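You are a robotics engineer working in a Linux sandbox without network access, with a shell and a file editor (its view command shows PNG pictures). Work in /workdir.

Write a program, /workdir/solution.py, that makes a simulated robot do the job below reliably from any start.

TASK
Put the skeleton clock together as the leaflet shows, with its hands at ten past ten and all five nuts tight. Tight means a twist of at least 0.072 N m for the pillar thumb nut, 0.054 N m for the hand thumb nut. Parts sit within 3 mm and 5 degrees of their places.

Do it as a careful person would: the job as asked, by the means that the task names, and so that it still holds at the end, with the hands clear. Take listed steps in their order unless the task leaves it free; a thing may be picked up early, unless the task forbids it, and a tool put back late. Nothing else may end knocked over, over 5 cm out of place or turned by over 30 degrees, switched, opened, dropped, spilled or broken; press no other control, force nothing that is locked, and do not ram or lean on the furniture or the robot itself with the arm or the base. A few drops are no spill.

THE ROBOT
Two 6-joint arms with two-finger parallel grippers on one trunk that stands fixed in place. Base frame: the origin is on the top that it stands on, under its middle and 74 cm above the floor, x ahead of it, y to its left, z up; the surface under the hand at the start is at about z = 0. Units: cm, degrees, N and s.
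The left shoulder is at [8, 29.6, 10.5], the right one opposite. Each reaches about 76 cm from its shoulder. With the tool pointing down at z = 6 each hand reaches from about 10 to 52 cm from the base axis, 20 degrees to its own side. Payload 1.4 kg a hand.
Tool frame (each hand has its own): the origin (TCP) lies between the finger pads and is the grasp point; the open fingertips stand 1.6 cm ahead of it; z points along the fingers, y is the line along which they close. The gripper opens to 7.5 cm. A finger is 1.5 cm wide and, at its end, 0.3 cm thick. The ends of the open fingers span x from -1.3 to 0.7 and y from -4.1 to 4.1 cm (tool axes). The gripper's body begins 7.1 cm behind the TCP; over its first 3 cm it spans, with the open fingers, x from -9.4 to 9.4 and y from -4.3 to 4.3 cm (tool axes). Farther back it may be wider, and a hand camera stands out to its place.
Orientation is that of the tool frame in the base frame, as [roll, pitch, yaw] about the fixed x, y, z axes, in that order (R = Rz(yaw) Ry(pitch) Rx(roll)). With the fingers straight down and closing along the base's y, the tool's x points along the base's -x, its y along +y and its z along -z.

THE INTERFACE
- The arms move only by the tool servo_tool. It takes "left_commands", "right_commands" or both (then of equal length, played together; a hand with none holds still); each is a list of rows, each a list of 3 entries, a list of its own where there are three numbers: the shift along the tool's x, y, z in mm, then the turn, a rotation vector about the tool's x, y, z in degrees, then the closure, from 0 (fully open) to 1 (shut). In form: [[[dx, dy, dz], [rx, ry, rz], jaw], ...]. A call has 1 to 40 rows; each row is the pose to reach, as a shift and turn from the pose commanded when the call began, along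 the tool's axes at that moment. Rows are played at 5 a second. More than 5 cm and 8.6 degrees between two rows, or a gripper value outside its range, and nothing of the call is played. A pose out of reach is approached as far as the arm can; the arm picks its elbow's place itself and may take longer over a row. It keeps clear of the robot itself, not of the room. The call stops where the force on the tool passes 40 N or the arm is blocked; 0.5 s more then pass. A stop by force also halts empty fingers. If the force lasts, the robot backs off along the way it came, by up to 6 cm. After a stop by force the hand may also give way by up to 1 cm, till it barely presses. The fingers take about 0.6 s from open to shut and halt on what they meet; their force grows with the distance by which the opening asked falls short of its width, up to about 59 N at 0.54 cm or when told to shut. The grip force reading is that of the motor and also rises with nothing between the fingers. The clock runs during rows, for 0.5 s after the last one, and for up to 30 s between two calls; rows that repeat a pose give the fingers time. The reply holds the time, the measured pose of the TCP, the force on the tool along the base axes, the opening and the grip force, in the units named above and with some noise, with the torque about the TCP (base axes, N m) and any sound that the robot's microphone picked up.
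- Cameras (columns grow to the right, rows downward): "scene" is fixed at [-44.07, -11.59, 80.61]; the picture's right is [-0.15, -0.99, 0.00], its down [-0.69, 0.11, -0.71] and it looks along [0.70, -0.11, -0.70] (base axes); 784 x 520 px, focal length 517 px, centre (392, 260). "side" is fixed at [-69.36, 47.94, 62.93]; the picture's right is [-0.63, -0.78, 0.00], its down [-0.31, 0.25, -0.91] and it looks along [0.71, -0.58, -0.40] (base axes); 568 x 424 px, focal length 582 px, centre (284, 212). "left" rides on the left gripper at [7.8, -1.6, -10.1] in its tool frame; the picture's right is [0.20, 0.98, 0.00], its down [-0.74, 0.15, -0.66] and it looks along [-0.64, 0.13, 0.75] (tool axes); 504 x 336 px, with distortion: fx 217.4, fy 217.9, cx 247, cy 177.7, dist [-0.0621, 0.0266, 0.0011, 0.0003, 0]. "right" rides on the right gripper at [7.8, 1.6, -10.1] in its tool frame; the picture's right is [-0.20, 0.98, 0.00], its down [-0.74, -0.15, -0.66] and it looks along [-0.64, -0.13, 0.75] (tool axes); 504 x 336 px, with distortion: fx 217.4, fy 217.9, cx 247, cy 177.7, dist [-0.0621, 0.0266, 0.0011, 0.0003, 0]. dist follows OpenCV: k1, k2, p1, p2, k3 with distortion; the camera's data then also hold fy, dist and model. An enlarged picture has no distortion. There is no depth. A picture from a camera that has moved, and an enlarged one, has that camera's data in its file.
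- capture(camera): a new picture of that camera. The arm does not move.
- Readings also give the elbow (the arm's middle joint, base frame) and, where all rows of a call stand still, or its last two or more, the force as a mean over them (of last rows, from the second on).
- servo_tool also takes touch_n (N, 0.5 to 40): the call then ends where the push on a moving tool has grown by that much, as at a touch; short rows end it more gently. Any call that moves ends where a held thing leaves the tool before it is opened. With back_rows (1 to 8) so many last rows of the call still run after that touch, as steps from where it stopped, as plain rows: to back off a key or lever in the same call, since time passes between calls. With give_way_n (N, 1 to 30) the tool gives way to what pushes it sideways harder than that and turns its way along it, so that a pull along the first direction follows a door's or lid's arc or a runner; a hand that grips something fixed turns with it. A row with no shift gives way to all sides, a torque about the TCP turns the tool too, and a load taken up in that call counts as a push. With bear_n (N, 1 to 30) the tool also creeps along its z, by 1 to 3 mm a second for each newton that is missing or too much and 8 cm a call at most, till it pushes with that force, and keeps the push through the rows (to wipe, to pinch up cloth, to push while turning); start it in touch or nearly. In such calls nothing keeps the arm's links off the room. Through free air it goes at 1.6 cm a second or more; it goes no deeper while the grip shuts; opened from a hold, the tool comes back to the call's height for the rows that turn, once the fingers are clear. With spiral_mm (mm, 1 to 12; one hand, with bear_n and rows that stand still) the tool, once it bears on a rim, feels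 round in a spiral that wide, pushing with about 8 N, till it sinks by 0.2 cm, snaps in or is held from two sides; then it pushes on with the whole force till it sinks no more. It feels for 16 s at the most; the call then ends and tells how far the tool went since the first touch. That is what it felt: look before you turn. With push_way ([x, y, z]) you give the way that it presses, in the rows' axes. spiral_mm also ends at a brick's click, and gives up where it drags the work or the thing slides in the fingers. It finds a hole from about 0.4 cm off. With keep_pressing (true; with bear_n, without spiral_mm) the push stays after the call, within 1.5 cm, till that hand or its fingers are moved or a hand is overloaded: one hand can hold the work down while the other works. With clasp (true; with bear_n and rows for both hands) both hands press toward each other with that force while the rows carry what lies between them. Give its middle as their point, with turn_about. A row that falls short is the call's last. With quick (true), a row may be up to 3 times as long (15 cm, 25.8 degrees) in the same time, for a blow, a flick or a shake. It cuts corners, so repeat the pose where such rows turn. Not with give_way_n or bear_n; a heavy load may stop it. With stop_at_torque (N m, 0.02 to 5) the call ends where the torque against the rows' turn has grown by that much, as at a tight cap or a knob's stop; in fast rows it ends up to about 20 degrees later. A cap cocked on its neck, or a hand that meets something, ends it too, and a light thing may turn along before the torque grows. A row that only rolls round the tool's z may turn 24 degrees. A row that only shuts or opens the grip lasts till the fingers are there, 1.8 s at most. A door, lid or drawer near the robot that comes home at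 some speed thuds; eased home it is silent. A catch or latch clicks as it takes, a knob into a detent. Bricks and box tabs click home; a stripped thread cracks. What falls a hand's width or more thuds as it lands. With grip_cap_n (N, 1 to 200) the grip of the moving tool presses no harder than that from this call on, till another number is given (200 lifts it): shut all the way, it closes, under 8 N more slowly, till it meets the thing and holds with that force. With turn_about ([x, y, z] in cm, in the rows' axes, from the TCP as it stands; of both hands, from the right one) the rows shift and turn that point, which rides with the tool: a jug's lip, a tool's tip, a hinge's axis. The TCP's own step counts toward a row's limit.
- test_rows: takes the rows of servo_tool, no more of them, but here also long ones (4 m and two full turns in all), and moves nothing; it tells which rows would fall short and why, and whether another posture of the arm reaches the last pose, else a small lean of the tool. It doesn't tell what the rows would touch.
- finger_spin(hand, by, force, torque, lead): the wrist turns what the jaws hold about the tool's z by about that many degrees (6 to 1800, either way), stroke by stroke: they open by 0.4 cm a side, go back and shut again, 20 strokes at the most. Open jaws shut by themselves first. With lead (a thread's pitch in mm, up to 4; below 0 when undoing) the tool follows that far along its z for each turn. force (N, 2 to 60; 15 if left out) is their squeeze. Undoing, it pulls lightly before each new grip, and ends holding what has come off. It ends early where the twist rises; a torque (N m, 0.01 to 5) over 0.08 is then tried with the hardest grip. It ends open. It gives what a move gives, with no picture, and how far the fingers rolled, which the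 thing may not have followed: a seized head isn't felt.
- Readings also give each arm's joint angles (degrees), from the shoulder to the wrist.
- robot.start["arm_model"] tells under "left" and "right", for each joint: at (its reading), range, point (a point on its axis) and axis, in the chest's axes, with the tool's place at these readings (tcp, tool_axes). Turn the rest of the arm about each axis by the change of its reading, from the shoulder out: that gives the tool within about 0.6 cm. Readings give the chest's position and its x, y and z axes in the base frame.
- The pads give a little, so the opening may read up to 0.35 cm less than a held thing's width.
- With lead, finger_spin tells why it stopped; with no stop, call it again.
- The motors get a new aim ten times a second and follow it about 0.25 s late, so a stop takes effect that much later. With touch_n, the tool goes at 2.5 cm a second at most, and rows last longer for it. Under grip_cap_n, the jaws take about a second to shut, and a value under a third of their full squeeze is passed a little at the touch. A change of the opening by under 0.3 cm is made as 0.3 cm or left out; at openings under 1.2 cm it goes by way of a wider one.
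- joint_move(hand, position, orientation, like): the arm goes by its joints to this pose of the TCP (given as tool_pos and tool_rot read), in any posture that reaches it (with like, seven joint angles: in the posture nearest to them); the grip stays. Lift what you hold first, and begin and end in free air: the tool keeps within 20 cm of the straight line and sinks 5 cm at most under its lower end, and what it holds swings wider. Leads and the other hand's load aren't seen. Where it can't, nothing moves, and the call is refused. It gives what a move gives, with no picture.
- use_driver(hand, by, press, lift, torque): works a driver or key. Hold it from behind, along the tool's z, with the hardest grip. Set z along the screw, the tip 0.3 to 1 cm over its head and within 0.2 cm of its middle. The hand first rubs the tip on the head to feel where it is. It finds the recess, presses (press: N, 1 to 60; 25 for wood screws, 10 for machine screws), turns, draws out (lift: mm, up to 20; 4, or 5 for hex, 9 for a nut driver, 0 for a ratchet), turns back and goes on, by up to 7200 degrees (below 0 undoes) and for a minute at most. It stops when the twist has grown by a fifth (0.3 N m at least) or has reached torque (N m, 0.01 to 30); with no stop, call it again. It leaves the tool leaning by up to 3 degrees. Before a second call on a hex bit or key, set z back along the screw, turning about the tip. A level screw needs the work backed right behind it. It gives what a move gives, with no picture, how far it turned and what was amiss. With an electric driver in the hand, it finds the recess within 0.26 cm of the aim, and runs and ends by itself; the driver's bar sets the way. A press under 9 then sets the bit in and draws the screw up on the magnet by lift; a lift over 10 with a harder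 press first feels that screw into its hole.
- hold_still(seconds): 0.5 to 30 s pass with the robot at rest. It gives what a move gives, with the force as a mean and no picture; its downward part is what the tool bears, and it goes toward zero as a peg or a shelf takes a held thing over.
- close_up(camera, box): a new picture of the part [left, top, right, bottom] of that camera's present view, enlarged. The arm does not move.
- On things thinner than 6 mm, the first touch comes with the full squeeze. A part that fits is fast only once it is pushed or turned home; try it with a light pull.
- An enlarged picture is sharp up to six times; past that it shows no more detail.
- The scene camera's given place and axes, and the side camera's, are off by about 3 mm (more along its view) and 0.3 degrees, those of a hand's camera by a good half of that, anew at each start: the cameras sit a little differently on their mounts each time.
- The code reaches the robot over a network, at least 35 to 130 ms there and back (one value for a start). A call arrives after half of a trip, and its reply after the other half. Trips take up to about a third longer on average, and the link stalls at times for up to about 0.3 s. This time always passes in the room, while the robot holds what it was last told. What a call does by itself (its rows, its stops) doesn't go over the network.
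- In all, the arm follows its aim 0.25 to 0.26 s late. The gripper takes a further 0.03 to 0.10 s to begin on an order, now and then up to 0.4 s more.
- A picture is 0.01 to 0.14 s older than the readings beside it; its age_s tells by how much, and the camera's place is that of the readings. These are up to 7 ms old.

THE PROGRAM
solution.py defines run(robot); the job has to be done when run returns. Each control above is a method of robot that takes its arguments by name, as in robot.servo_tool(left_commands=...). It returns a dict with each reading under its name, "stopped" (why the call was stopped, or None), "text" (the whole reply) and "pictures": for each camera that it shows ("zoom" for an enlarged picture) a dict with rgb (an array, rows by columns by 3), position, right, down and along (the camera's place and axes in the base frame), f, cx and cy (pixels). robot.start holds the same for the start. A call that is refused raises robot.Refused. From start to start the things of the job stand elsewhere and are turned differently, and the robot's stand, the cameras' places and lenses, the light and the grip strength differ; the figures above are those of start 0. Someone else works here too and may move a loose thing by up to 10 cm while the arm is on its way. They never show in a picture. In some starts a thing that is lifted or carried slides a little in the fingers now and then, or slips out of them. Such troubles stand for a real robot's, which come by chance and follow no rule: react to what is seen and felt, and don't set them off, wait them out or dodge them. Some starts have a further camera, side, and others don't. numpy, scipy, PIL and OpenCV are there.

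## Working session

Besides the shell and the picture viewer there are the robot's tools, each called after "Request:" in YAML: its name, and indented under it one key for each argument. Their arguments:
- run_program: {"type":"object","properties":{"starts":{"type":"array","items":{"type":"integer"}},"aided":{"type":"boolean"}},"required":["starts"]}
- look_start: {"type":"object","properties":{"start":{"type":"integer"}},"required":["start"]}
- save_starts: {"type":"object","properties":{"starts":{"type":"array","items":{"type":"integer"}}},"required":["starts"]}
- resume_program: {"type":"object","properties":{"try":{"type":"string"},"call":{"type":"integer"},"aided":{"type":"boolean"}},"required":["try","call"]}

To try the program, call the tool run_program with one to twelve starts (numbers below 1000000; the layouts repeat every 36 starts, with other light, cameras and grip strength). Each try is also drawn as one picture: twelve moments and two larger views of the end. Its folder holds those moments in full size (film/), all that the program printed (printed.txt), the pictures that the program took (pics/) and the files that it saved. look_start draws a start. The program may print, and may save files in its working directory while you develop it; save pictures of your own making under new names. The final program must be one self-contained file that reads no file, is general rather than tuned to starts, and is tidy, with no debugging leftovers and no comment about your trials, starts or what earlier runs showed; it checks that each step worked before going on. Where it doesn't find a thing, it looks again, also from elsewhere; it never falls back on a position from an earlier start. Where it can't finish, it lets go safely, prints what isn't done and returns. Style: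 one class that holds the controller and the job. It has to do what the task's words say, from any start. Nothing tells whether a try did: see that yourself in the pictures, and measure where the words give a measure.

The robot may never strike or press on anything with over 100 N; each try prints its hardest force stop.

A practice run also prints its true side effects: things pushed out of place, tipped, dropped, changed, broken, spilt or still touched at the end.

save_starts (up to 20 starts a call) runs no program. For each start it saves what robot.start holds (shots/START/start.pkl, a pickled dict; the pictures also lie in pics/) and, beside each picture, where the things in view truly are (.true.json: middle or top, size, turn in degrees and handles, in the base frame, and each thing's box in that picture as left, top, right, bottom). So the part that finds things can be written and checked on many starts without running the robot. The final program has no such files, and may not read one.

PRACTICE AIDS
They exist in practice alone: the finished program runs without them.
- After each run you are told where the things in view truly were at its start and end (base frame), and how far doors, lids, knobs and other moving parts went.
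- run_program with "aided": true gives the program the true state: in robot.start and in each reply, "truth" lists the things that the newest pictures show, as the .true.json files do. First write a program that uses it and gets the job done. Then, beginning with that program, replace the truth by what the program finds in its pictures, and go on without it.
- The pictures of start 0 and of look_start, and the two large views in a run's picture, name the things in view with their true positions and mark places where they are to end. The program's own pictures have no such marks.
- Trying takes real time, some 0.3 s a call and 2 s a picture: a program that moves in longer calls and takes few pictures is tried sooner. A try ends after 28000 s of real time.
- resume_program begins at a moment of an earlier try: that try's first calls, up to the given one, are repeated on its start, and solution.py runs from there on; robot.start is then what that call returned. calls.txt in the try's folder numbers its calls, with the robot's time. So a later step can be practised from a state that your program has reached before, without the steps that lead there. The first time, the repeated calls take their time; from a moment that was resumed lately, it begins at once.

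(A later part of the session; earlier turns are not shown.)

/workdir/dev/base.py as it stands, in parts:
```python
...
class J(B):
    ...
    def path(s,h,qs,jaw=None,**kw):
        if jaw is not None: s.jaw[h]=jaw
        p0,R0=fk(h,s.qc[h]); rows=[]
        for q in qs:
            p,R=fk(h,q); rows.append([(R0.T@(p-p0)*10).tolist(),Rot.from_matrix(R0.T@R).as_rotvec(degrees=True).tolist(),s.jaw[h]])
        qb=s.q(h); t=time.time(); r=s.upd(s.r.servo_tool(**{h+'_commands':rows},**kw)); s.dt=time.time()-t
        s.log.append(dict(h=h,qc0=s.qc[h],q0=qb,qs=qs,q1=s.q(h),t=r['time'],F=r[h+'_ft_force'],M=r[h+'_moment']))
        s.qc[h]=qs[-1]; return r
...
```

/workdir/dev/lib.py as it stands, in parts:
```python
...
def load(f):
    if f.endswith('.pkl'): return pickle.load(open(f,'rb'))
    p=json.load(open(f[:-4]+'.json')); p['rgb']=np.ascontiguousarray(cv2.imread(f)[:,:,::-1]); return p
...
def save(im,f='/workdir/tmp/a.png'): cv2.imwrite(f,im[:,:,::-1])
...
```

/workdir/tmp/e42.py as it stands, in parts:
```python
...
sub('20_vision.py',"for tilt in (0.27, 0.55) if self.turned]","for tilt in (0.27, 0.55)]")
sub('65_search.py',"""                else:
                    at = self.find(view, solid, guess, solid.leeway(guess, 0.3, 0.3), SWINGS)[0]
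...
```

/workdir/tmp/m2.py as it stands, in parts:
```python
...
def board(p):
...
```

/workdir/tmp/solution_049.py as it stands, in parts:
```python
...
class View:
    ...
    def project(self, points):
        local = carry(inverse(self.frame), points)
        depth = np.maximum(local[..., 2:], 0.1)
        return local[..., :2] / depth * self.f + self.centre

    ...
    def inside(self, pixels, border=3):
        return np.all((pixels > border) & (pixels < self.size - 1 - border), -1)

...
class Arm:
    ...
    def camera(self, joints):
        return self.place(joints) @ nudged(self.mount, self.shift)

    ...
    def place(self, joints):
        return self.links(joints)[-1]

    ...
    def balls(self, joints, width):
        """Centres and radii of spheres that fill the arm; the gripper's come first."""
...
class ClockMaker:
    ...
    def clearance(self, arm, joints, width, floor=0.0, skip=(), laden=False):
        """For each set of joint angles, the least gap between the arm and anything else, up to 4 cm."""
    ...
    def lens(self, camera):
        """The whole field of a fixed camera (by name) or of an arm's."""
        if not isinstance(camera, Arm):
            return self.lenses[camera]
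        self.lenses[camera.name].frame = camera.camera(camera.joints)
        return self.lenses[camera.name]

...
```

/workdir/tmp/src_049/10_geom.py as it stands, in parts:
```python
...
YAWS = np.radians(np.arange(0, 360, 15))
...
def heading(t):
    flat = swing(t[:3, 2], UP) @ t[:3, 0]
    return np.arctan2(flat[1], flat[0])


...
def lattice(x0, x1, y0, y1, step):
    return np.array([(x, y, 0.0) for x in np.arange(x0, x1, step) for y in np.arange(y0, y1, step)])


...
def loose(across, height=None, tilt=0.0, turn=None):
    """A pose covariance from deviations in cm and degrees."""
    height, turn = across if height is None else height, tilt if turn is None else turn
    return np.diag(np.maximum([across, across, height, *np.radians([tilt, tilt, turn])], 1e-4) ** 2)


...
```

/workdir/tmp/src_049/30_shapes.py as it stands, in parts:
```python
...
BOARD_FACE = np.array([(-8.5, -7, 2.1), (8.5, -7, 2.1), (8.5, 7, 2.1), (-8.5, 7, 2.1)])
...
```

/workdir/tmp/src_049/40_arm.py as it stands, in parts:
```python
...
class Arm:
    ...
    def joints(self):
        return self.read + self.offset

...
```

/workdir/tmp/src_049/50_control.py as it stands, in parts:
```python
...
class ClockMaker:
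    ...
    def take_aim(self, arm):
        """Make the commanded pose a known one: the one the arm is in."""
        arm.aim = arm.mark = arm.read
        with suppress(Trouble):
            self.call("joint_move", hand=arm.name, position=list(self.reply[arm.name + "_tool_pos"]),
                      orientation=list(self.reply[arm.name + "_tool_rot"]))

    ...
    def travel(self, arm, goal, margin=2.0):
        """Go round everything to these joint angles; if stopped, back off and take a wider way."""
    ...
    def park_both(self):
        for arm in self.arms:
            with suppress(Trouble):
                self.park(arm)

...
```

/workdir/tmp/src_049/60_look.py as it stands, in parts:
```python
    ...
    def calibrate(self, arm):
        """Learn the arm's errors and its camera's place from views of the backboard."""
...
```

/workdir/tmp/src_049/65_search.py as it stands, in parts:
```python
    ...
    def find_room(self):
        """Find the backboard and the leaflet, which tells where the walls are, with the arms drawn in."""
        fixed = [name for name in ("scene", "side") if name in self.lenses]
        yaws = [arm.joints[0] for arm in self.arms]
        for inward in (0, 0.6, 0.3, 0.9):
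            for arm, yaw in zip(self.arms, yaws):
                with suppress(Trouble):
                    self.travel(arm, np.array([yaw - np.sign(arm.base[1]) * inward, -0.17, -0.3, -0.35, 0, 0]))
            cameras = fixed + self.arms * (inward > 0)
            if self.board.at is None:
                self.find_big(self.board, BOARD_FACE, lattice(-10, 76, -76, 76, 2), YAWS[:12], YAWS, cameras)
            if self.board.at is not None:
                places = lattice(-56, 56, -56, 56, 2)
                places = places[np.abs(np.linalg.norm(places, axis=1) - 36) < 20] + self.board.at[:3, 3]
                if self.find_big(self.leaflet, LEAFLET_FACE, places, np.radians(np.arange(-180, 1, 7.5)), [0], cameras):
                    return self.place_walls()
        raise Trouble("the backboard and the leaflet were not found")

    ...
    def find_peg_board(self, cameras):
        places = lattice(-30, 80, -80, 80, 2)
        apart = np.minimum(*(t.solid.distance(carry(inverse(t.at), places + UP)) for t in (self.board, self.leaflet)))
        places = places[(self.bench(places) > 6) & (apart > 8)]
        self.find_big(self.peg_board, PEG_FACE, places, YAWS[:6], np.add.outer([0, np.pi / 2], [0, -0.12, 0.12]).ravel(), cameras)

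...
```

View /workdir/tmp/v133.png

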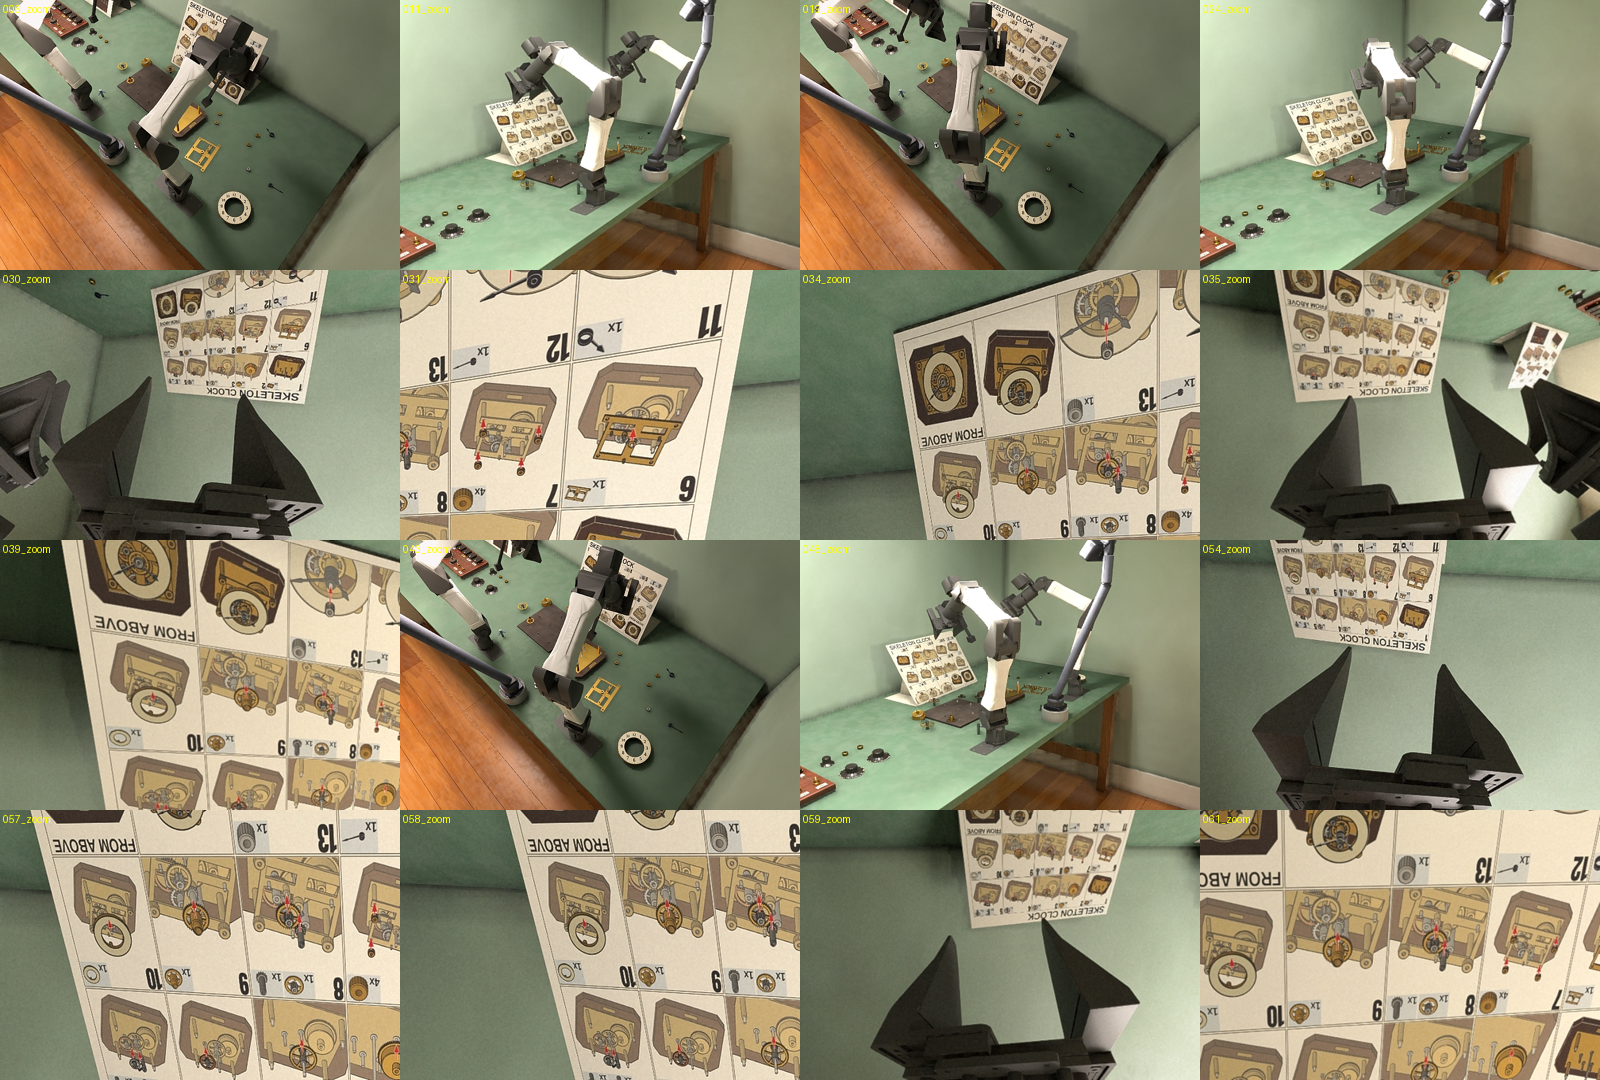

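```bash
cd /workdir; cat dev/mk.sh dev/p6.py; head -14 runs/041_start25/log.txt | cut -c1-140; python3 - <<'E'
import pickle,glob,numpy as np,importlib.util
sp=importlib.util.spec_from_file_location('s','tmp/solution_049.py'); S=importlib.util.module_from_spec(sp); sp.loader.exec_module(S)
np.set_printoptions(precision=1,suppress=True)
class R: pass
fs=sorted(glob.glob('shots/*/start.pkl'),key=lambda f:int(f.split('/')[1]))
print(len(fs))
r=R(); r.start=pickle.load(open('shots/25/start.pkl','rb')); c=S.ClockMaker(r)
print([np.degrees(a.joints) for a in c.arms], np.degrees(S.LOWEST), np.degrees(S.HIGHEST))
a=c.arms[1]
for j in ([-.17,-.3,-.35],[-.17,-.3,-.9],[-.17,-.3,-1.2],[-.4,-.3,-1.2],[-.4,-.1,-1.0],[-.17,-.5,-1.1],[-.4,-.5,-1.2],[-.17,0,-.8],[-.3,-.2,-1.1]):
    q=np.array([0,*j,0,0]); cam=a.camera(q); t=a.place(q); ce,ra=a.balls(q,7.5)
    hit=cam[:3,3]-cam[:3,2]*cam[2,3]/cam[2,2]
    print(j,'tool',t[:3,3]-a.base*[1,1,0],'cam',cam[:3,3]-a.base*[1,1,0],'axis hits',hit-a.base*[1,1,0],'reach %.1f low %.1f'%((ce[:,0]+ra).max()-a.base[0],(ce[:-10,2]-ra[:-10]).min()),'clear',c.clearance(a,q[None],7.5,5.0))
ys=[]
for f in fs:
    r.start=pickle.load(open(f,'rb')); ys.append([round(r.start[n+'_joint angles'][0]) for n in('left','right')])
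print(ys)
E
```

```text
#!/bin/bash
cd /workdir; cat src/*.py dev/harness.py "$@" > solution.py; python3 -m py_compile solution.py
class Full(Dev):
    limit=3800
    def fit_part(self,p):
        if p is self.parts[0]:
            self.keep()
            for q in self.parts: self.say(q.name,None if q.at is None else (carry(q.at,q.solid.middle),round(lean(q.at)),round(np.degrees(heading(q.at)))))
            print('missing',[q.name for q in self.parts if q.at is None])
        super().fit_part(p); self.keep()
    def advance(self,p):
        if p.at is not None and lean(p.at)>6: self.keep(); self.say('TIPPED',p.name,p.at[:3,3],lean(p.at))
        super().advance(p)
@guard
def run(robot):
    Full(robot).work()
[6 t8 c1]   see backboard 0.737878787304333 [   0.8     0.11    0.26    0.28   -0.53 -165.07]
[8 t8 c1]   see leaflet 0.7799856405045851 [ 0.18 -1.72  0.1   0.42 -0.47 -3.31]
[10 t8 c2]   see peg board 0.6948189140628495 [ 1.6  -1.15  0.14 -0.29 -0.03 89.62]
[11 t8 c2]   see peg board 0.18945069518659677 [-0.77  1.02 -0.03 -0.11  0.23 -3.55]
[12 t8 c2]   see peg board 0.6917120775945335 [11.57 -1.13  0.17 -0.19 -0.15 14.98]
[13 t8 c2]   see peg board 0.6845343282018062 [-6.39 -1.16  0.13 -0.3  -0.06 74.68]
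[15 t8 c3]   see peg board 0.6492480481558073 [-2.72 -3.06 -0.    0.02  0.05 74.53]
[16 t8 c3]   see peg board 0.13117812426040606 [ 2.96  2.84 -0.02 -0.07 -0.05 12.36]
[17 t8 c3]   see peg board 0.27199081652321966 [ 3.06 -6.16  0.06 -0.03  0.07 89.5 ]
[18 t8 c3]   see peg board 0.07891229224319675 [ 5.08 -0.63  0.04  0.07 -0.12 -3.72]
[24 t23 c4]   see board 0.668403784222783 [-1.02  0.74  0.2  -0.62  0.97 -1.07]
[27 t26 c4]   see board 0.6859890205865482 [ 0.12 -0.15  0.24 -0.2   0.17  0.45]
[29 t31 c4]   see board 0.7260293769884123 [ 0.2   0.31  0.05  0.02 -0.23 -0.22]
[32 t36 c4]   see board 0.6718866129830198 [ 0.3   0.21 -0.12  0.07 -0.12  0.49]
36
[array([ -0.6,  25.2, -13.7, -10.9,  -0.6,   0.7]), array([  0.5,  25.9, -16.3,  -8.5,   0.7,  -0.7])] [-145.  -86.  -74. -170.  -86. -116.] [145.  116.   83.   -3.5  86.  116. ]
[-0.17, -0.3, -0.35] tool [31.2  0.  33.4] cam [18.5  1.6 34.6] axis hits [ 788.7 -102.9    0. ] reach 33.6 low 31.9 clear [4.]
[-0.17, -0.3, -0.9] tool [39.3  0.  43.9] cam [27.8  1.6 38.3] axis hits [-41.4  12.4   0. ] reach 41.0 low 35.8 clear [4.]
[-0.17, -0.3, -1.2] tool [41.  0. 51.] cam [31.7  1.6 42.2] axis hits [-8.9  9.6  0. ] reach 42.6 low 39.4 clear [4.]
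[-0.4, -0.3, -1.2] tool [30.8  0.  58.8] cam [23.7  1.6 48.2] axis hits [-4.9  9.2  0. ] reach 32.4 low 45.1 clear [4.]
[-0.4, -0.1, -1.0] tool [34.   0.  45.8] cam [23.3  1.6 38.7] axis hits [-29.2  10.5   0. ] reach 35.6 low 36.1 clear [4.]
[-0.17, -0.5, -1.1] tool [37.4  0.  56.9] cam [29.   1.6 47.3] axis hits [-8.1  9.8 -0. ] reach 39.1 low 44.3 clear [4.]
[-0.4, -0.5, -1.2] tool [25.2  0.  66.1] cam [20.4  1.6 54.3] axis hits [1.4 9.4 0. ] reach 26.9 low 50.9 clear [4.]
[-0.17, 0, -0.8] tool [38.   0.  29.4] cam [25.2  1.6 28.7] axis hits [-247.    38.8    0. ] reach 39.7 low 26.9 clear [4.]
[-0.3, -0.2, -1.1] tool [37.   0.  49.1] cam [27.   1.6 41. ] axis hits [-18.3   9.9   0. ] reach 38.6 low 38.2 clear [4.]
[[12, -62], [1, 0], [0, 0], [1, 0], [0, 0], [0, 0], [0, 0], [-56, 0], [1, 0], [0, 0], [1, 0], [-43, 0], [1, 0], [1, 0], [1, 0], [1, 0], [1, 0], [0, 0], [0, 0], [-62, 0], [0, 0], [0, 0], [0, 0], [0, 0], [0, 0], [0, 0], [0, 0], [0, 0], [0, 0], [0, 0], [0, 0], [0, 1], [0, 0], [0, 0], [0, 0], [1, 0]]
```

```bash
cd /workdir; python3 - <<'E'
import pickle,glob,numpy as np,importlib.util,itertools
sp=importlib.util.spec_from_file_location('s','tmp/solution_049.py'); S=importlib.util.module_from_spec(sp); sp.loader.exec_module(S)
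np.set_printoptions(precision=2,suppress=True)
class R: pass
r=R(); r.start=pickle.load(open('shots/25/start.pkl','rb')); c=S.ClockMaker(r)
a=c.arms[1]; lens=c.lenses['right']
xs=np.arange(0,80,1.0); pts=np.array([(a.base[0]+x,a.base[1],2.0) for x in xs])
for j in itertools.product((-.4,-.17,.1,.3,.5),(-.7,-.5,-.3,-.1,.1,.3),(-.12,)):
    q=np.array([0,*j,0,0]); cam=a.camera(q); t=a.place(q); ce,ra=a.balls(q,7.5)
    lens.frame=cam; ok=lens.inside(lens.project(pts),4)
    print(j,'tool',(t[:3,3]-a.base*[1,1,0])[[0,2]],'cam',(cam[:3,3]-a.base*[1,1,0])[[0,2]],'sees from',xs[ok][:1],'reach %.1f low %.1f'%((ce[:,0]+ra).max()-a.base[0],(ce[:-10,2]-ra[:-10]).min()))
B=[]
allth=pickle.load(open('tmp/allth.pkl','rb'))
for s,th in allth.items():
    b=[t for t in th if t['name']=='clock backboard'][0]['centre']
    B.append([round(np.hypot(b[0]-x.base[0],b[1]-x.base[1])) for x in c.arms]+[round(np.degrees(np.arctan2(b[1]-x.base[1],b[0]-x.base[0]))) for x in c.arms])
print(B)
E
```

```text
(-0.4, -0.7, -0.12) tool [18.54 47.  ] cam [ 6.33 43.19] sees from [] reach 20.2 low 41.0
(-0.4, -0.5, -0.12) tool [20.42 41.43] cam [ 7.7  40.13] sees from [76.] reach 22.1 low 38.2
(-0.4, -0.3, -0.12) tool [21.16 35.6 ] cam [ 8.43 36.85] sees from [49.] reach 23.5 low 34.1
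(-0.4, -0.1, -0.12) tool [20.72 29.74] cam [ 8.5  33.49] sees from [33.] reach 25.1 low 28.1
(-0.4, 0.1, -0.12) tool [19.13 24.08] cam [ 7.89 30.18] sees from [22.] reach 25.5 low 22.4
(-0.4, 0.3, -0.12) tool [16.45 18.85] cam [ 6.65 27.06] sees from [14.] reach 26.0 low 17.2
(-0.17, -0.7, -0.12) tool [26.42 42.27] cam [13.66 41.35] sees from [] reach 28.1 low 39.5
(-0.17, -0.5, -0.12) tool [26.98 36.42] cam [14.3  38.05] sees from [54.] reach 29.6 low 34.9
(-0.17, -0.3, -0.12) tool [26.37 30.57] cam [14.26 34.69] sees from [38.] reach 31.1 low 28.9
(-0.17, -0.1, -0.12) tool [24.61 24.96] cam [13.56 31.4 ] sees from [27.] reach 31.3 low 23.3
(-0.17, 0.1, -0.12) tool [21.77 19.81] cam [12.22 28.32] sees from [19.] reach 31.9 low 18.1
(-0.17, 0.3, -0.12) tool [17.96 15.33] cam [10.29 25.56] sees from [11.] reach 31.5 low 13.7
(0.1, -0.7, -0.12) tool [34.   34.61] cam [21.46 37.12] sees from [55.] reach 37.4 low 33.0
(0.1, -0.5, -0.12) tool [32.98 28.82] cam [21.19 33.77] sees from [41.] reach 38.4 low 27.2
(0.1, -0.3, -0.12) tool [30.84 23.35] cam [20.26 30.54] sees from [31.] reach 38.5 low 21.7
(0.1, -0.1, -0.12) tool [27.64 18.41] cam [18.71 27.56] sees from [23.] reach 39.0 low 16.8
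(0.1, 0.1, -0.12) tool [23.53 14.2 ] cam [16.6  24.95] sees from [16.] reach 38.2 low 12.6
(0.1, 0.3, -0.12) tool [18.67 10.9 ] cam [14.01 22.81] sees from [9.] reach 36.3 low 9.2
(0.3, -0.7, -0.12) tool [38.15 27.77] cam [26.36 32.72] sees from [46.] reach 43.6 low 26.1
(0.3, -0.5, -0.12) tool [36.  22.3] cam [25.43 29.49] sees from [36.] reach 43.7 low 20.6
(0.3, -0.3, -0.12) tool [32.81 17.36] cam [23.88 26.51] sees from [28.] reach 44.1 low 15.7
(0.3, -0.1, -0.12) tool [28.7  13.16] cam [21.76 23.9 ] sees from [21.] reach 43.4 low 11.5
(0.3, 0.1, -0.12) tool [23.84  9.85] cam [19.17 21.76] sees from [15.] reach 41.5 low 8.1
(0.3, 0.3, -0.12) tool [18.41  7.58] cam [16.21 20.18] sees from [8.] reach 39.0 low 5.9
(0.5, -0.7, -0.12) tool [40.86 20.25] cam [30.29 27.44] sees from [40.] reach 48.5 low 18.6
(0.5, -0.5, -0.12) tool [37.66 15.31] cam [28.73 24.46] sees from [33.] reach 49.0 low 13.7
(0.5, -0.3, -0.12) tool [33.55 11.1 ] cam [26.62 21.85] sees from [26.] reach 48.3 low 9.5
(0.5, -0.1, -0.12) tool [28.69  7.8 ] cam [24.03 19.71] sees from [20.] reach 46.3 low 6.1
(0.5, 0.1, -0.12) tool [23.27  5.53] cam [21.06 18.12] sees from [14.] reach 43.8 low 3.8
(0.5, 0.3, -0.12) tool [17.5   4.38] cam [17.84 17.16] sees from [7.] reach 41.1 low 2.7
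[[63, 30, -62, 8], [26, 56, -21, 64], [41, 25, -70, 57], [43, 29, -63, 48], [33, 35, -61, 63], [45, 32, -58, 42], [50, 21, -71, 39], [17, 56, -23, 73], [22, 54, -26, 69], [31, 61, -14, 60], [52, 27, -63, 30], [27, 48, -40, 64], [42, 40, -48, 46], [47, 37, -53, 38], [48, 38, -50, 38], [49, 22, -69, 39], [43, 46, -40, 45], [30, 50, -34, 60], [22, 46, -48, 71], [26, 58, -18, 65], [32, 42, -47, 59], [31, 52, -29, 58], [42, 32, -59, 49], [24, 59, -13, 67], [27, 54, -26, 64], [45, 33, -57, 43], [44, 48, -38, 44], [30, 38, -57, 65], [47, 24, -69, 44], [34, 35, -59, 60], [32, 51, -31, 58], [42, 31, -60, 48], [64, 32, -61, 7], [32, 39, -54, 61], [47, 33, -57, 39], [33, 50, -33, 57]]
```

```bash
cd /workdir; cat > tmp/e53.py <<'E'
import sys; sys.path.insert(0,'/workdir/tmp')
from ed import sub
import os
f='65_search.py' if not os.path.exists('src/65_search.py') else None
p='/workdir/src/65_search.py'; s=open(p).read()
old='''        for inward in (0, 0.6, 0.3, 0.9):
            for arm, yaw in zip(self.arms, yaws):
                with suppress(Trouble):
                    self.travel(arm, np.array([yaw - np.sign(arm.base[1]) * inward, -0.17, -0.3, -0.35, 0, 0]))
            cameras = fixed + self.arms * (inward > 0)
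            if self.board.at is None:
                self.find_big(self.board, BOARD_FACE, lattice(-10, 76, -76, 76, 2), YAWS[:12], YAWS, cameras)
'''
new='''        ahead, down = (-0.17, -0.3, -0.35), (-0.25, 0.2, -0.1)  # folds in which the hand's camera looks that way
        for inward, fold in (*product((0, 0.6, 0.3, 0.9), [ahead]), *product((0.7, 0.35, 1.0), [down, ahead])):
            for arm, yaw in zip(self.arms, yaws):
                with suppress(Trouble):
                    self.travel(arm, np.array([yaw - np.sign(arm.base[1]) * inward, *fold, 0, 0]))
            cameras = fixed + self.arms * (inward > 0)
            if self.board.at is None:
                found = self.find_big(self.board, BOARD_FACE, lattice(-10, 76, -76, 76, 2), YAWS[:12], YAWS, cameras)
                if found and fold is down:  # the hands' cameras are not yet calibrated
                    self.doubt[36:, 36:] += loose(2.5, 0, 0, 5)
'''
assert s.count(old)==1; open(p,'w').write(s.replace(old,new))
E
python3 tmp/e53.py
cat > dev/p8.py <<'E'
class Room(Dev):
    limit=260
    def find_big(self,thing,face,places,yaws,turns,cameras):
        if thing is self.board:
            if self.arms[0].joints[2]<0 and self.arms[1].joints[2]<0: return False
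            cameras=[c for c in cameras if isinstance(c,Arm)]
        r=super().find_big(thing,face,places,yaws,turns,cameras)
        print(self.calls,thing.name,r,None if thing.at is None else (thing.at[:3,3].round(1),round(np.degrees(heading(thing.at)))))
        return r
    def job(self):
        for arm in self.arms: self.take_aim(arm)
        self.find_room(); self.find_peg_board([n for n in ("scene","side") if n in self.lenses])
        for arm in self.arms:
            self.park_both(); self.calibrate(arm)
            print(self.calls,'after',arm.name,self.board.at[:3,3].round(1),round(np.degrees(heading(self.board.at))),np.degrees(arm.offset).round(1),arm.stand[:3,3].round(1))
@guard
def run(robot):
    Room(robot).job()
E
dev/mk.sh dev/p8.py; grep -n "def loose" -A5 src/10_geom.py
```

```text
109:def loose(across, height=None, tilt=0.0, turn=None):
110-    """A pose covariance from deviations in cm and degrees."""
111-    height, turn = across if height is None else height, tilt if turn is None else turn
112-    return np.diag(np.maximum([across, across, height, *np.radians([tilt, tilt, turn])], 1e-4) ** 2)
113-
114-
```

Request:
run_program:
  starts: [133,0,7,26,15]
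  aided: true

```text
start 133: the program ran to its end; ended at 108 s after 76 calls; force stops 0; side effects: none; picture: runs/050_start133/film.png
truly, at the start (base frame, cm): clock backboard middle [30.4, -7.6, 6.3], turned -1.0 degrees; mainspring barrel middle [42.1, 30.0, 2.0], turned 131.0 degrees; large clock wheel middle [31.8, 35.6, 1.8], turned 162.0 degrees; copper clock wheel middle [46.5, 16.8, 1.9], turned -80.0 degrees; escape wheel middle [34.0, 3.6, 2.2], turned -75.0 degrees; clock anchor middle [14.2, 28.0, 2.2], turned -106.0 degrees; clock front plate middle [24.4, -25.1, 1.2], turned 11.0 degrees; cannon pinion middle [8.1, -3.7, 1.4], turned 4.0 degrees; minute wheel middle [44.8, 1.6, 0.7], turned -146.0 degrees; hour wheel middle [28.8, 26.1, 2.1], turned 8.0 degrees; clock dial middle [15.5, -48.7, 1.3], turned -51.0 degrees; hour hand middle [51.0, -39.4, 0.4], turned -22.0 degrees; minute hand middle [32.1, -55.4, 0.4], turned -171.0 degrees; pillar thumb nut middle [39.1, -19.9, 0.5], turned 45.0 degrees; pillar thumb nut middle [43.7, -17.8, 0.5], turned -148.0 degrees; pillar thumb nut middle [40.1, -36.6, 0.5], turned -109.0 degrees
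truly, at the end (base frame, cm): clock backboard middle [30.4, -7.6, 6.3], turned -1.0 degrees; mainspring barrel middle [42.1, 30.0, 2.0], turned 131.0 degrees; large clock wheel middle [31.8, 35.6, 1.8], turned 162.0 degrees; copper clock wheel middle [46.5, 16.8, 1.9], turned -80.0 degrees; escape wheel middle [34.0, 3.6, 2.2], turned -75.0 degrees; clock anchor middle [14.2, 28.0, 2.2], turned -106.0 degrees; clock front plate middle [24.4, -25.1, 1.2], turned 11.0 degrees; cannon pinion middle [8.1, -3.7, 1.4], turned 4.0 degrees; minute wheel middle [44.8, 1.6, 0.7], turned -146.0 degrees; hour wheel middle [28.8, 26.1, 2.1], turned 8.0 degrees; clock dial middle [15.5, -48.7, 1.3], turned -51.0 degrees; hour hand middle [51.0, -39.4, 0.4], turned -22.0 degrees; minute hand middle [32.1, -55.4, 0.4], turned -171.0 degrees; pillar thumb nut middle [39.1, -19.9, 0.5], turned 45.0 degrees; pillar thumb nut middle [43.7, -17.8, 0.5], turned -148.0 degrees; pillar thumb nut middle [40.1, -36.6, 0.5], turned -109.0 degrees
22 backboard True (array([29.4, -6.5,  0. ]), -2)
24 leaflet True (array([60.6,  1.4,  0. ]), -88)
34 peg board True (array([33.2, 16.7,  0. ]), 90)
56 after left [30.2 -7.7  0. ] -2 [-0.4 -0.2  0.1 -0.9  0.1  1. ] [-0.2  0.3 -0.5]
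76 after right [30.6 -7.5  0. ] -1 [-0.2  0.6 -0.1 -1.4  0.4  1.5] [-0.3  0.3 -0.3]
done

start 0: the program ran to its end; ended at 103 s after 64 calls; force stops 0; side effects: none; picture: runs/050_start0/film.png
truly, at the start (base frame, cm): clock backboard middle [35.7, -25.7, 6.3], turned -41.0 degrees; mainspring barrel middle [25.8, -7.1, 2.4], turned -145.0 degrees; large clock wheel middle [-0.1, -15.2, 1.8], turned 16.0 degrees; copper clock wheel middle [-7.3, -8.5, 1.9], turned -47.0 degrees; escape wheel middle [24.2, -40.3, 2.2], turned -174.0 degrees; clock anchor middle [40.8, -12.2, 2.2], turned -20.0 degrees; clock front plate middle [46.1, -41.5, 1.2], turned -49.0 degrees; cannon pinion middle [18.2, 0.6, 2.4], turned -7.0 degrees; minute wheel middle [22.4, 8.0, 0.7], turned 151.0 degrees; hour wheel middle [36.6, -3.7, 1.1], turned 110.0 degrees; clock dial middle [38.2, -58.6, 1.3], turned -166.0 degrees; hour hand middle [68.3, -47.9, 0.4], turned -175.0 degrees; minute hand middle [74.3, -27.3, 0.4], turned -1.0 degrees; pillar thumb nut middle [53.7, -35.0, 0.5], turned 143.0 degrees; pillar thumb nut middle [53.5, -27.2, 0.5], turned 26.0 degrees; pillar thumb nut middle [61.0, -41.2, 0.5], turned 29.0 degrees
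truly, at the end (base frame, cm): clock backboard middle [35.7, -25.7, 6.3], turned -41.0 degrees; mainspring barrel middle [25.8, -7.1, 2.4], turned -145.0 degrees; large clock wheel middle [-0.1, -15.2, 1.8], turned 16.0 degrees; copper clock wheel middle [-7.3, -8.5, 1.9], turned -47.0 degrees; escape wheel middle [24.2, -40.3, 2.2], turned -174.0 degrees; clock anchor middle [40.8, -12.2, 2.2], turned -20.0 degrees; clock front plate middle [46.1, -41.5, 1.2], turned -49.0 degrees; cannon pinion middle [18.2, 0.6, 2.4], turned -7.0 degrees; minute wheel middle [22.4, 8.0, 0.7], turned 151.0 degrees; hour wheel middle [36.6, -3.7, 1.1], turned 110.0 degrees; clock dial middle [38.2, -58.6, 1.3], turned -166.0 degrees; hour hand middle [68.3, -47.9, 0.4], turned -175.0 degrees; minute hand middle [74.3, -27.3, 0.4], turned -1.0 degrees; pillar thumb nut middle [53.7, -35.0, 0.5], turned 143.0 degrees; pillar thumb nut middle [53.5, -27.2, 0.5], turned 26.0 degrees; pillar thumb nut middle [64.8, -34.1, 0.5], turned 38.0 degrees
19 backboard True (array([ 37.1, -26.1,   0. ]), -44)
21 leaflet True (array([57. , -5.7,  0. ]), -45)
23 peg board True (array([17.8, -6.9,  0. ]), 135)
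44 after left [ 35.9 -25.8   0. ] -41 [ 0.9  0.9  0.3  0.8 -1.9 -1.1] [ 0.2 -0.1  0. ]
64 after right [ 35.8 -25.8   0. ] -41 [ 0.3  0.6 -1.   1.6 -1.   2.2] [ 0.3 -0.  -0.5]
done

start 7: the program ran to its end; ended at 84 s after 56 calls; force stops 0; side effects: none; picture: runs/050_start7/film.png
truly, at the start (base frame, cm): clock backboard middle [22.0, 23.3, 6.3], turned 93.0 degrees; mainspring barrel middle [36.8, 43.7, 2.4], turned -110.0 degrees; large clock wheel middle [7.5, 47.1, 1.8], turned 19.0 degrees; copper clock wheel middle [39.5, 54.5, 2.9], turned -29.0 degrees; escape wheel middle [41.6, 30.3, 2.2], turned -59.0 degrees; clock anchor middle [47.3, 57.0, 3.2], turned 43.0 degrees; clock front plate middle [35.6, 6.4, 1.2], turned 7.0 degrees; cannon pinion middle [34.6, 58.2, 2.4], turned 75.0 degrees; minute wheel middle [34.1, 16.2, 0.7], turned 127.0 degrees; hour wheel middle [24.1, 47.8, 1.7], turned 45.0 degrees; clock dial middle [20.7, -10.6, 1.3], turned -178.0 degrees; hour hand middle [33.0, -15.1, 0.4], turned -63.0 degrees; minute hand middle [41.7, -9.7, 0.4], turned 101.0 degrees; pillar thumb nut middle [42.2, 24.7, 0.5], turned 12.0 degrees; pillar thumb nut middle [47.0, 20.7, 0.5], turned -149.0 degrees; pillar thumb nut middle [45.6, -2.3, 0.5], turned 169.0 degrees
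truly, at the end (base frame, cm): clock backboard middle [22.0, 23.3, 6.3], turned 93.0 degrees; mainspring barrel middle [36.8, 43.7, 2.4], turned -110.0 degrees; large clock wheel middle [7.5, 47.1, 1.8], turned 19.0 degrees; copper clock wheel middle [39.5, 54.5, 2.9], turned -29.0 degrees; escape wheel middle [41.6, 30.3, 2.2], turned -59.0 degrees; clock anchor middle [47.3, 57.0, 3.2], turned 43.0 degrees; clock front plate middle [35.6, 6.4, 1.2], turned 7.0 degrees; cannon pinion middle [34.6, 58.2, 2.4], turned 75.0 degrees; minute wheel middle [34.1, 16.2, 0.7], turned 127.0 degrees; hour wheel middle [24.1, 47.8, 1.7], turned 45.0 degrees; clock dial middle [20.7, -10.6, 1.3], turned -178.0 degrees; hour hand middle [33.0, -15.1, 0.4], turned -63.0 degrees; minute hand middle [41.7, -9.7, 0.4], turned 101.0 degrees; pillar thumb nut middle [42.2, 24.7, 0.5], turned 12.0 degrees; pillar thumb nut middle [47.0, 20.7, 0.5], turned -149.0 degrees; pillar thumb nut middle [45.6, -2.3, 0.5], turned 169.0 degrees
22 backboard True (array([22.3, 24.9,  0. ]), 90)
24 leaflet True (array([62.4, 17.4,  0. ]), -91)
26 peg board True (array([35.9, 48.1,  0. ]), 79)
35 after left [21.7 23.3 -0. ] 92 [ 0.3  1.   0.1  1.5 -1.4  0.8] [0.1 0.3 0.2]
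56 after right [21.7 23.9  0. ] 94 [ 0.4  0.7 -0.2 -1.   1.8  0.8] [ 0.1  0.2 -0.3]
done

start 26: the program ran to its end; ended at 108 s after 69 calls; force stops 0; side effects: none; picture: runs/050_start26/film.png
truly, at the start (base frame, cm): clock backboard middle [40.2, 3.0, 6.3], turned -171.0 degrees; mainspring barrel middle [11.7, 2.6, 1.4], turned 149.0 degrees; large clock wheel middle [21.5, 41.6, 1.8], turned -105.0 degrees; copper clock wheel middle [21.3, 15.6, 2.9], turned -165.0 degrees; escape wheel middle [21.8, 3.5, 2.2], turned -84.0 degrees; clock anchor middle [31.1, 19.8, 3.2], turned -143.0 degrees; clock front plate middle [25.5, -19.3, 1.2], turned -98.0 degrees; cannon pinion middle [29.3, 43.0, 1.4], turned -16.0 degrees; minute wheel middle [16.8, 23.3, 1.4], turned -143.0 degrees; hour wheel middle [38.6, 22.5, 2.1], turned -110.0 degrees; clock dial middle [24.3, -40.4, 1.3], turned 13.0 degrees; hour hand middle [35.9, -33.1, 0.4], turned -121.0 degrees; minute hand middle [56.9, -40.5, 0.4], turned -162.0 degrees; pillar thumb nut middle [45.2, -8.5, 0.5], turned 103.0 degrees; pillar thumb nut middle [42.8, -12.9, 0.5], turned -2.0 degrees; pillar thumb nut middle [49.3, -10.2, 0.5], turned -172.0 degrees
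truly, at the end (base frame, cm): clock backboard middle [40.2, 3.0, 6.3], turned -171.0 degrees; mainspring barrel middle [11.7, 2.6, 1.4], turned 149.0 degrees; large clock wheel middle [21.5, 41.6, 1.8], turned -105.0 degrees; copper clock wheel middle [21.3, 15.6, 2.9], turned -165.0 degrees; escape wheel middle [21.8, 3.5, 2.2], turned -84.0 degrees; clock anchor middle [31.1, 19.8, 3.2], turned -143.0 degrees; clock front plate middle [25.5, -19.3, 1.2], turned -98.0 degrees; cannon pinion middle [29.3, 43.0, 1.4], turned -16.0 degrees; minute wheel middle [16.8, 23.3, 1.4], turned -143.0 degrees; hour wheel middle [38.6, 22.5, 2.1], turned -110.0 degrees; clock dial middle [24.3, -40.4, 1.3], turned 13.0 degrees; hour hand middle [35.9, -33.1, 0.4], turned -121.0 degrees; minute hand middle [56.9, -40.5, 0.4], turned -162.0 degrees; pillar thumb nut middle [45.2, -8.5, 0.5], turned 103.0 degrees; pillar thumb nut middle [42.8, -12.9, 0.5], turned -2.0 degrees; pillar thumb nut middle [49.3, -10.2, 0.5], turned -172.0 degrees
16 backboard True (array([40.2,  0.6, -0. ]), -174)
18 leaflet True (array([62.6, -0.8,  0. ]), -89)
28 peg board True (array([28.3, 25.8,  0. ]), 90)
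49 after left [40.1  2.2  0. ] -172 [-0.1 -0.2 -0.3  1.5  1.2  3.1] [ 0.  -0.3 -0.3]
69 after right [40.1  2.4  0. ] -171 [ 0.1  0.2  0.3 -0.1  0.3  2.3] [-0.  -0.4 -0.2]
done

start 15: the program ran to its end; ended at 114 s after 75 calls; force stops 0; side effects: none; picture: runs/050_start15/film.png
truly, at the start (base frame, cm): clock backboard middle [23.5, -15.9, 6.3], turned 14.0 degrees; mainspring barrel middle [21.4, 4.7, 2.1], turned -83.0 degrees; large clock wheel middle [41.9, -15.7, 1.8], turned -103.0 degrees; copper clock wheel middle [9.3, 13.4, 1.9], turned 106.0 degrees; escape wheel middle [50.2, 10.8, 2.2], turned 11.0 degrees; clock anchor middle [43.4, 8.9, 3.2], turned 22.0 degrees; clock front plate middle [20.5, -38.1, 1.2], turned 104.0 degrees; cannon pinion middle [48.8, 17.7, 1.4], turned -78.0 degrees; minute wheel middle [39.8, -2.3, 1.7], turned -117.0 degrees; hour wheel middle [48.0, -12.3, 1.1], turned -94.0 degrees; clock dial middle [19.6, -57.9, 1.3], turned 43.0 degrees; hour hand middle [36.6, -45.7, 0.4], turned -172.0 degrees; minute hand middle [51.5, -61.7, 0.4], turned -74.0 degrees; pillar thumb nut middle [36.9, -21.8, 0.5], turned 17.0 degrees; pillar thumb nut middle [38.7, -36.4, 0.5], turned -157.0 degrees; pillar thumb nut middle [42.8, -33.5, 0.5], turned -167.0 degrees
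truly, at the end (base frame, cm): clock backboard middle [23.5, -15.9, 6.3], turned 14.0 degrees; mainspring barrel middle [21.4, 4.7, 2.1], turned -83.0 degrees; large clock wheel middle [41.9, -15.7, 1.8], turned -103.0 degrees; copper clock wheel middle [9.3, 13.4, 1.9], turned 106.0 degrees; escape wheel middle [50.2, 10.8, 2.2], turned 11.0 degrees; clock anchor middle [43.4, 8.9, 3.2], turned 22.0 degrees; clock front plate middle [20.5, -38.1, 1.2], turned 104.0 degrees; cannon pinion middle [48.8, 17.7, 1.4], turned -78.0 degrees; minute wheel middle [39.8, -2.3, 1.7], turned -117.0 degrees; hour wheel middle [48.0, -12.3, 1.1], turned -94.0 degrees; clock dial middle [19.6, -57.9, 1.3], turned 43.0 degrees; hour hand middle [36.6, -45.7, 0.4], turned -172.0 degrees; minute hand middle [51.5, -61.7, 0.4], turned -74.0 degrees; pillar thumb nut middle [36.9, -21.8, 0.5], turned 17.0 degrees; pillar thumb nut middle [38.7, -36.4, 0.5], turned -157.0 degrees; pillar thumb nut middle [42.8, -33.5, 0.5], turned -167.0 degrees
22 backboard True (array([ 23.6, -13.1,   0. ]), 16)
24 leaflet True (array([ 63.1, -16.7,   0. ]), -89)
34 peg board True (array([33.2,  7.7,  0. ]), 90)
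55 after left [ 24.1 -15.8   0. ] 14 [-0.5  0.4 -0.2 -1.9 -0.3 -1.1] [-0.1  0.6 -0.3]
75 after right [ 23.4 -15.9   0. ] 13 [-1.2  0.4 -0.3  1.2 -0.6  3.5] [ 0.1  0.6 -0.5]
done
```

```bash
cd /workdir; python3 dev/final.py; python3 -m py_compile solution.py && echo compiled; diff tmp/solution_049.py solution.py
python3 - <<'E'
import glob,os,time,collections
R=collections.defaultdict(list)
for d in sorted(glob.glob('runs/0[345]*_start*')):
    try:
        fs=[os.path.getmtime(f) for f in glob.glob(d+'/**',recursive=True) if os.path.isfile(f)]
        n=sum(1 for _ in open(d+'/calls.txt'))
        R[d[5:8]].append((d.split('start')[1],n,round((max(fs)-min(fs))/60)))
    except Exception as e: pass
for k,v in R.items(): print(k,len(v),v)
E
nproc
```

```text
unused hunt score
2136 lines; longest 148
compiled
1379c1379,1380
<         for inward in (0, 0.6, 0.3, 0.9):
---
>         ahead, down = (-0.17, -0.3, -0.35), (-0.25, 0.2, -0.1)  # folds in which the hand's camera looks that way
>         for inward, fold in (*product((0, 0.6, 0.3, 0.9), [ahead]), *product((0.7, 0.35, 1.0), [down, ahead])):
1382c1383
<                     self.travel(arm, np.array([yaw - np.sign(arm.base[1]) * inward, -0.17, -0.3, -0.35, 0, 0]))
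---
>                     self.travel(arm, np.array([yaw - np.sign(arm.base[1]) * inward, *fold, 0, 0]))
1385c1386,1388
<                 self.find_big(self.board, BOARD_FACE, lattice(-10, 76, -76, 76, 2), YAWS[:12], YAWS, cameras)
---
>                 found = self.find_big(self.board, BOARD_FACE, lattice(-10, 76, -76, 76, 2), YAWS[:12], YAWS, cameras)
>                 if found and fold is down:  # the hands' cameras are not yet calibrated
>                     self.doubt[36:, 36:] += loose(2.5, 0, 0, 5)
030 1 [('4', 569, 29972927)]
031 4 [('0', 38, 29972939), ('1', 38, 29972939), ('2', 43, 29972939), ('3', 46, 29972940)]
032 3 [('0', 46, 29972945), ('3', 54, 29972945), ('5', 44, 29972944)]
033 1 [('0', 205, 29972957)]
034 10 [('0', 151, 29972967), ('20', 201, 29972968), ('21', 164, 29972967), ('29', 189, 29972968), ('3', 192, 29972969), ('33', 185, 29972968), ('35', 172, 29972967), ('5', 166, 29972967), ('6', 181, 29972968), ('7', 104, 29972965)]
035 3 [('20', 172, 29972977), ('3', 172, 29972977), ('33', 177, 29972977)]
036 8 [('0', 366, 29973025), ('16', 1577, 29973064), ('26', 1182, 29973096), ('3', 725, 29973037), ('33', 1855, 29973111), ('5', 455, 29973027), ('6', 848, 29973073), ('7', 411, 29973027)]
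037 7 [('0', 204, 29973193), ('16', 196, 29973191), ('26', 173, 29973192), ('3', 201, 29973193), ('5', 231, 29973194), ('6', 193, 29973192), ('7', 190, 29973192)]
038 12 [('0', 588, 29973251), ('10', 691, 29973255), ('16', 877, 29973259), ('19', 1079, 29973267), ('24', 274, 29973239), ('26', 756, 29973257), ('3', 886, 29973266), ('33', 632, 29973254), ('35', 555, 29973250), ('5', 886, 29973262), ('6', 747, 29973262), ('7', 652, 29973255)]
039 1 [('3', 528, 29973287)]
040 12 [('0', 1053, 29973372), ('1', 1360, 29973394), ('12', 1331, 29973394), ('13', 364, 29973322), ('14', 1289, 29973345), ('15', 1362, 29973400), ('16', 701, 29973338), ('21', 3031, 29973382), ('24', 1187, 29973374), ('32', 361, 29973319), ('35', 3072, 29973388), ('6', 1692, 29973414)]
041 12 [('11', 686, 29973464), ('17', 287, 29973444), ('18', 684, 29973462), ('2', 1692, 29973488), ('20', 496, 29973451), ('22', 461, 29973455), ('23', 732, 29973464), ('25', 922, 29973472), ('27', 649, 29973461), ('4', 818, 29973472), ('8', 866, 29973469), ('9', 793, 29973466)]
042 12 [('36', 1253, 29973580), ('37', 1265, 29973582), ('46', 1269, 29973581), ('49', 1401, 29973587), ('52', 1155, 29973555), ('60', 2037, 29973585), ('64', 1153, 29973578), ('65', 2184, 29973608), ('66', 1455, 29973584), ('67', 1550, 29973579), ('68', 1290, 29973581), ('70', 1203, 29973580)]
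043 1 [('52', 34, 29973617)]
044 1 [('52', 34, 29973622)]
045 3 [('12', 52, 29973628), ('26', 52, 29973628), ('52', 52, 29973628)]
046 4 [('101', 1180, 29973709), ('79', 1308, 29973710), ('88', 1701, 29973732), ('98', 1530, 29973724)]
047 12 [('110', 1973, 29973863), ('111', 1213, 29973832), ('112', 1680, 29973849), ('113', 1333, 29973839), ('114', 1366, 29973842), ('116', 1263, 29973840), ('117', 1182, 29973832), ('119', 1123, 29973834), ('120', 1354, 29973841), ('122', 1215, 29973833), ('123', 1221, 29973837), ('125', 1385, 29973841)]
048 7 [('17', 336, 29973879), ('24', 1310, 29973889), ('27', 112, 29973875), ('31', 470, 29973879), ('60', 1328, 29973890), ('63', 90, 29973874), ('96', 1312, 29973890)]
049 12 [('132', 2275, 29973966), ('133', 82, 29973896), ('134', 1379, 29973971), ('135', 1200, 29973966), ('136', 1191, 29973967), ('137', 1342, 29973972), ('138', 1172, 29973967), ('139', 1513, 29973968), ('140', 1278, 29973967), ('141', 1209, 29973966), ('142', 1236, 29973963), ('143', 1564, 29973979)]
050 5 [('0', 64, 29973993), ('133', 76, 29973993), ('15', 75, 29973993), ('26', 69, 29973993), ('7', 56, 29973992)]
2
```

```bash
cd /workdir; python3 - <<'E'
from PIL import Image, ImageDraw
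import glob,json,os
tiles=[]
for s in range(134,144):
    fs=sorted(glob.glob(f'runs/049_start{s}/pics/*_zoom.png'),key=lambda f:int(os.path.basename(f).split('_')[0]))
    tiles.append((s,fs[-2],fs[-1]))
W,H=400,267
im=Image.new('RGB',(W*4,H*5))
for i,(s,a,b) in enumerate(tiles):
    for k,f in enumerate((a,b)):
        p=Image.open(f).convert('RGB').resize((W,H)); ImageDraw.Draw(p).text((3,3),f'{s} {os.path.basename(f)}',fill='yellow'); im.paste(p,((i%2*2+k)*W,i//2*H))
im.save('tmp/ends049.png')
E
```

```text
(no output)
```

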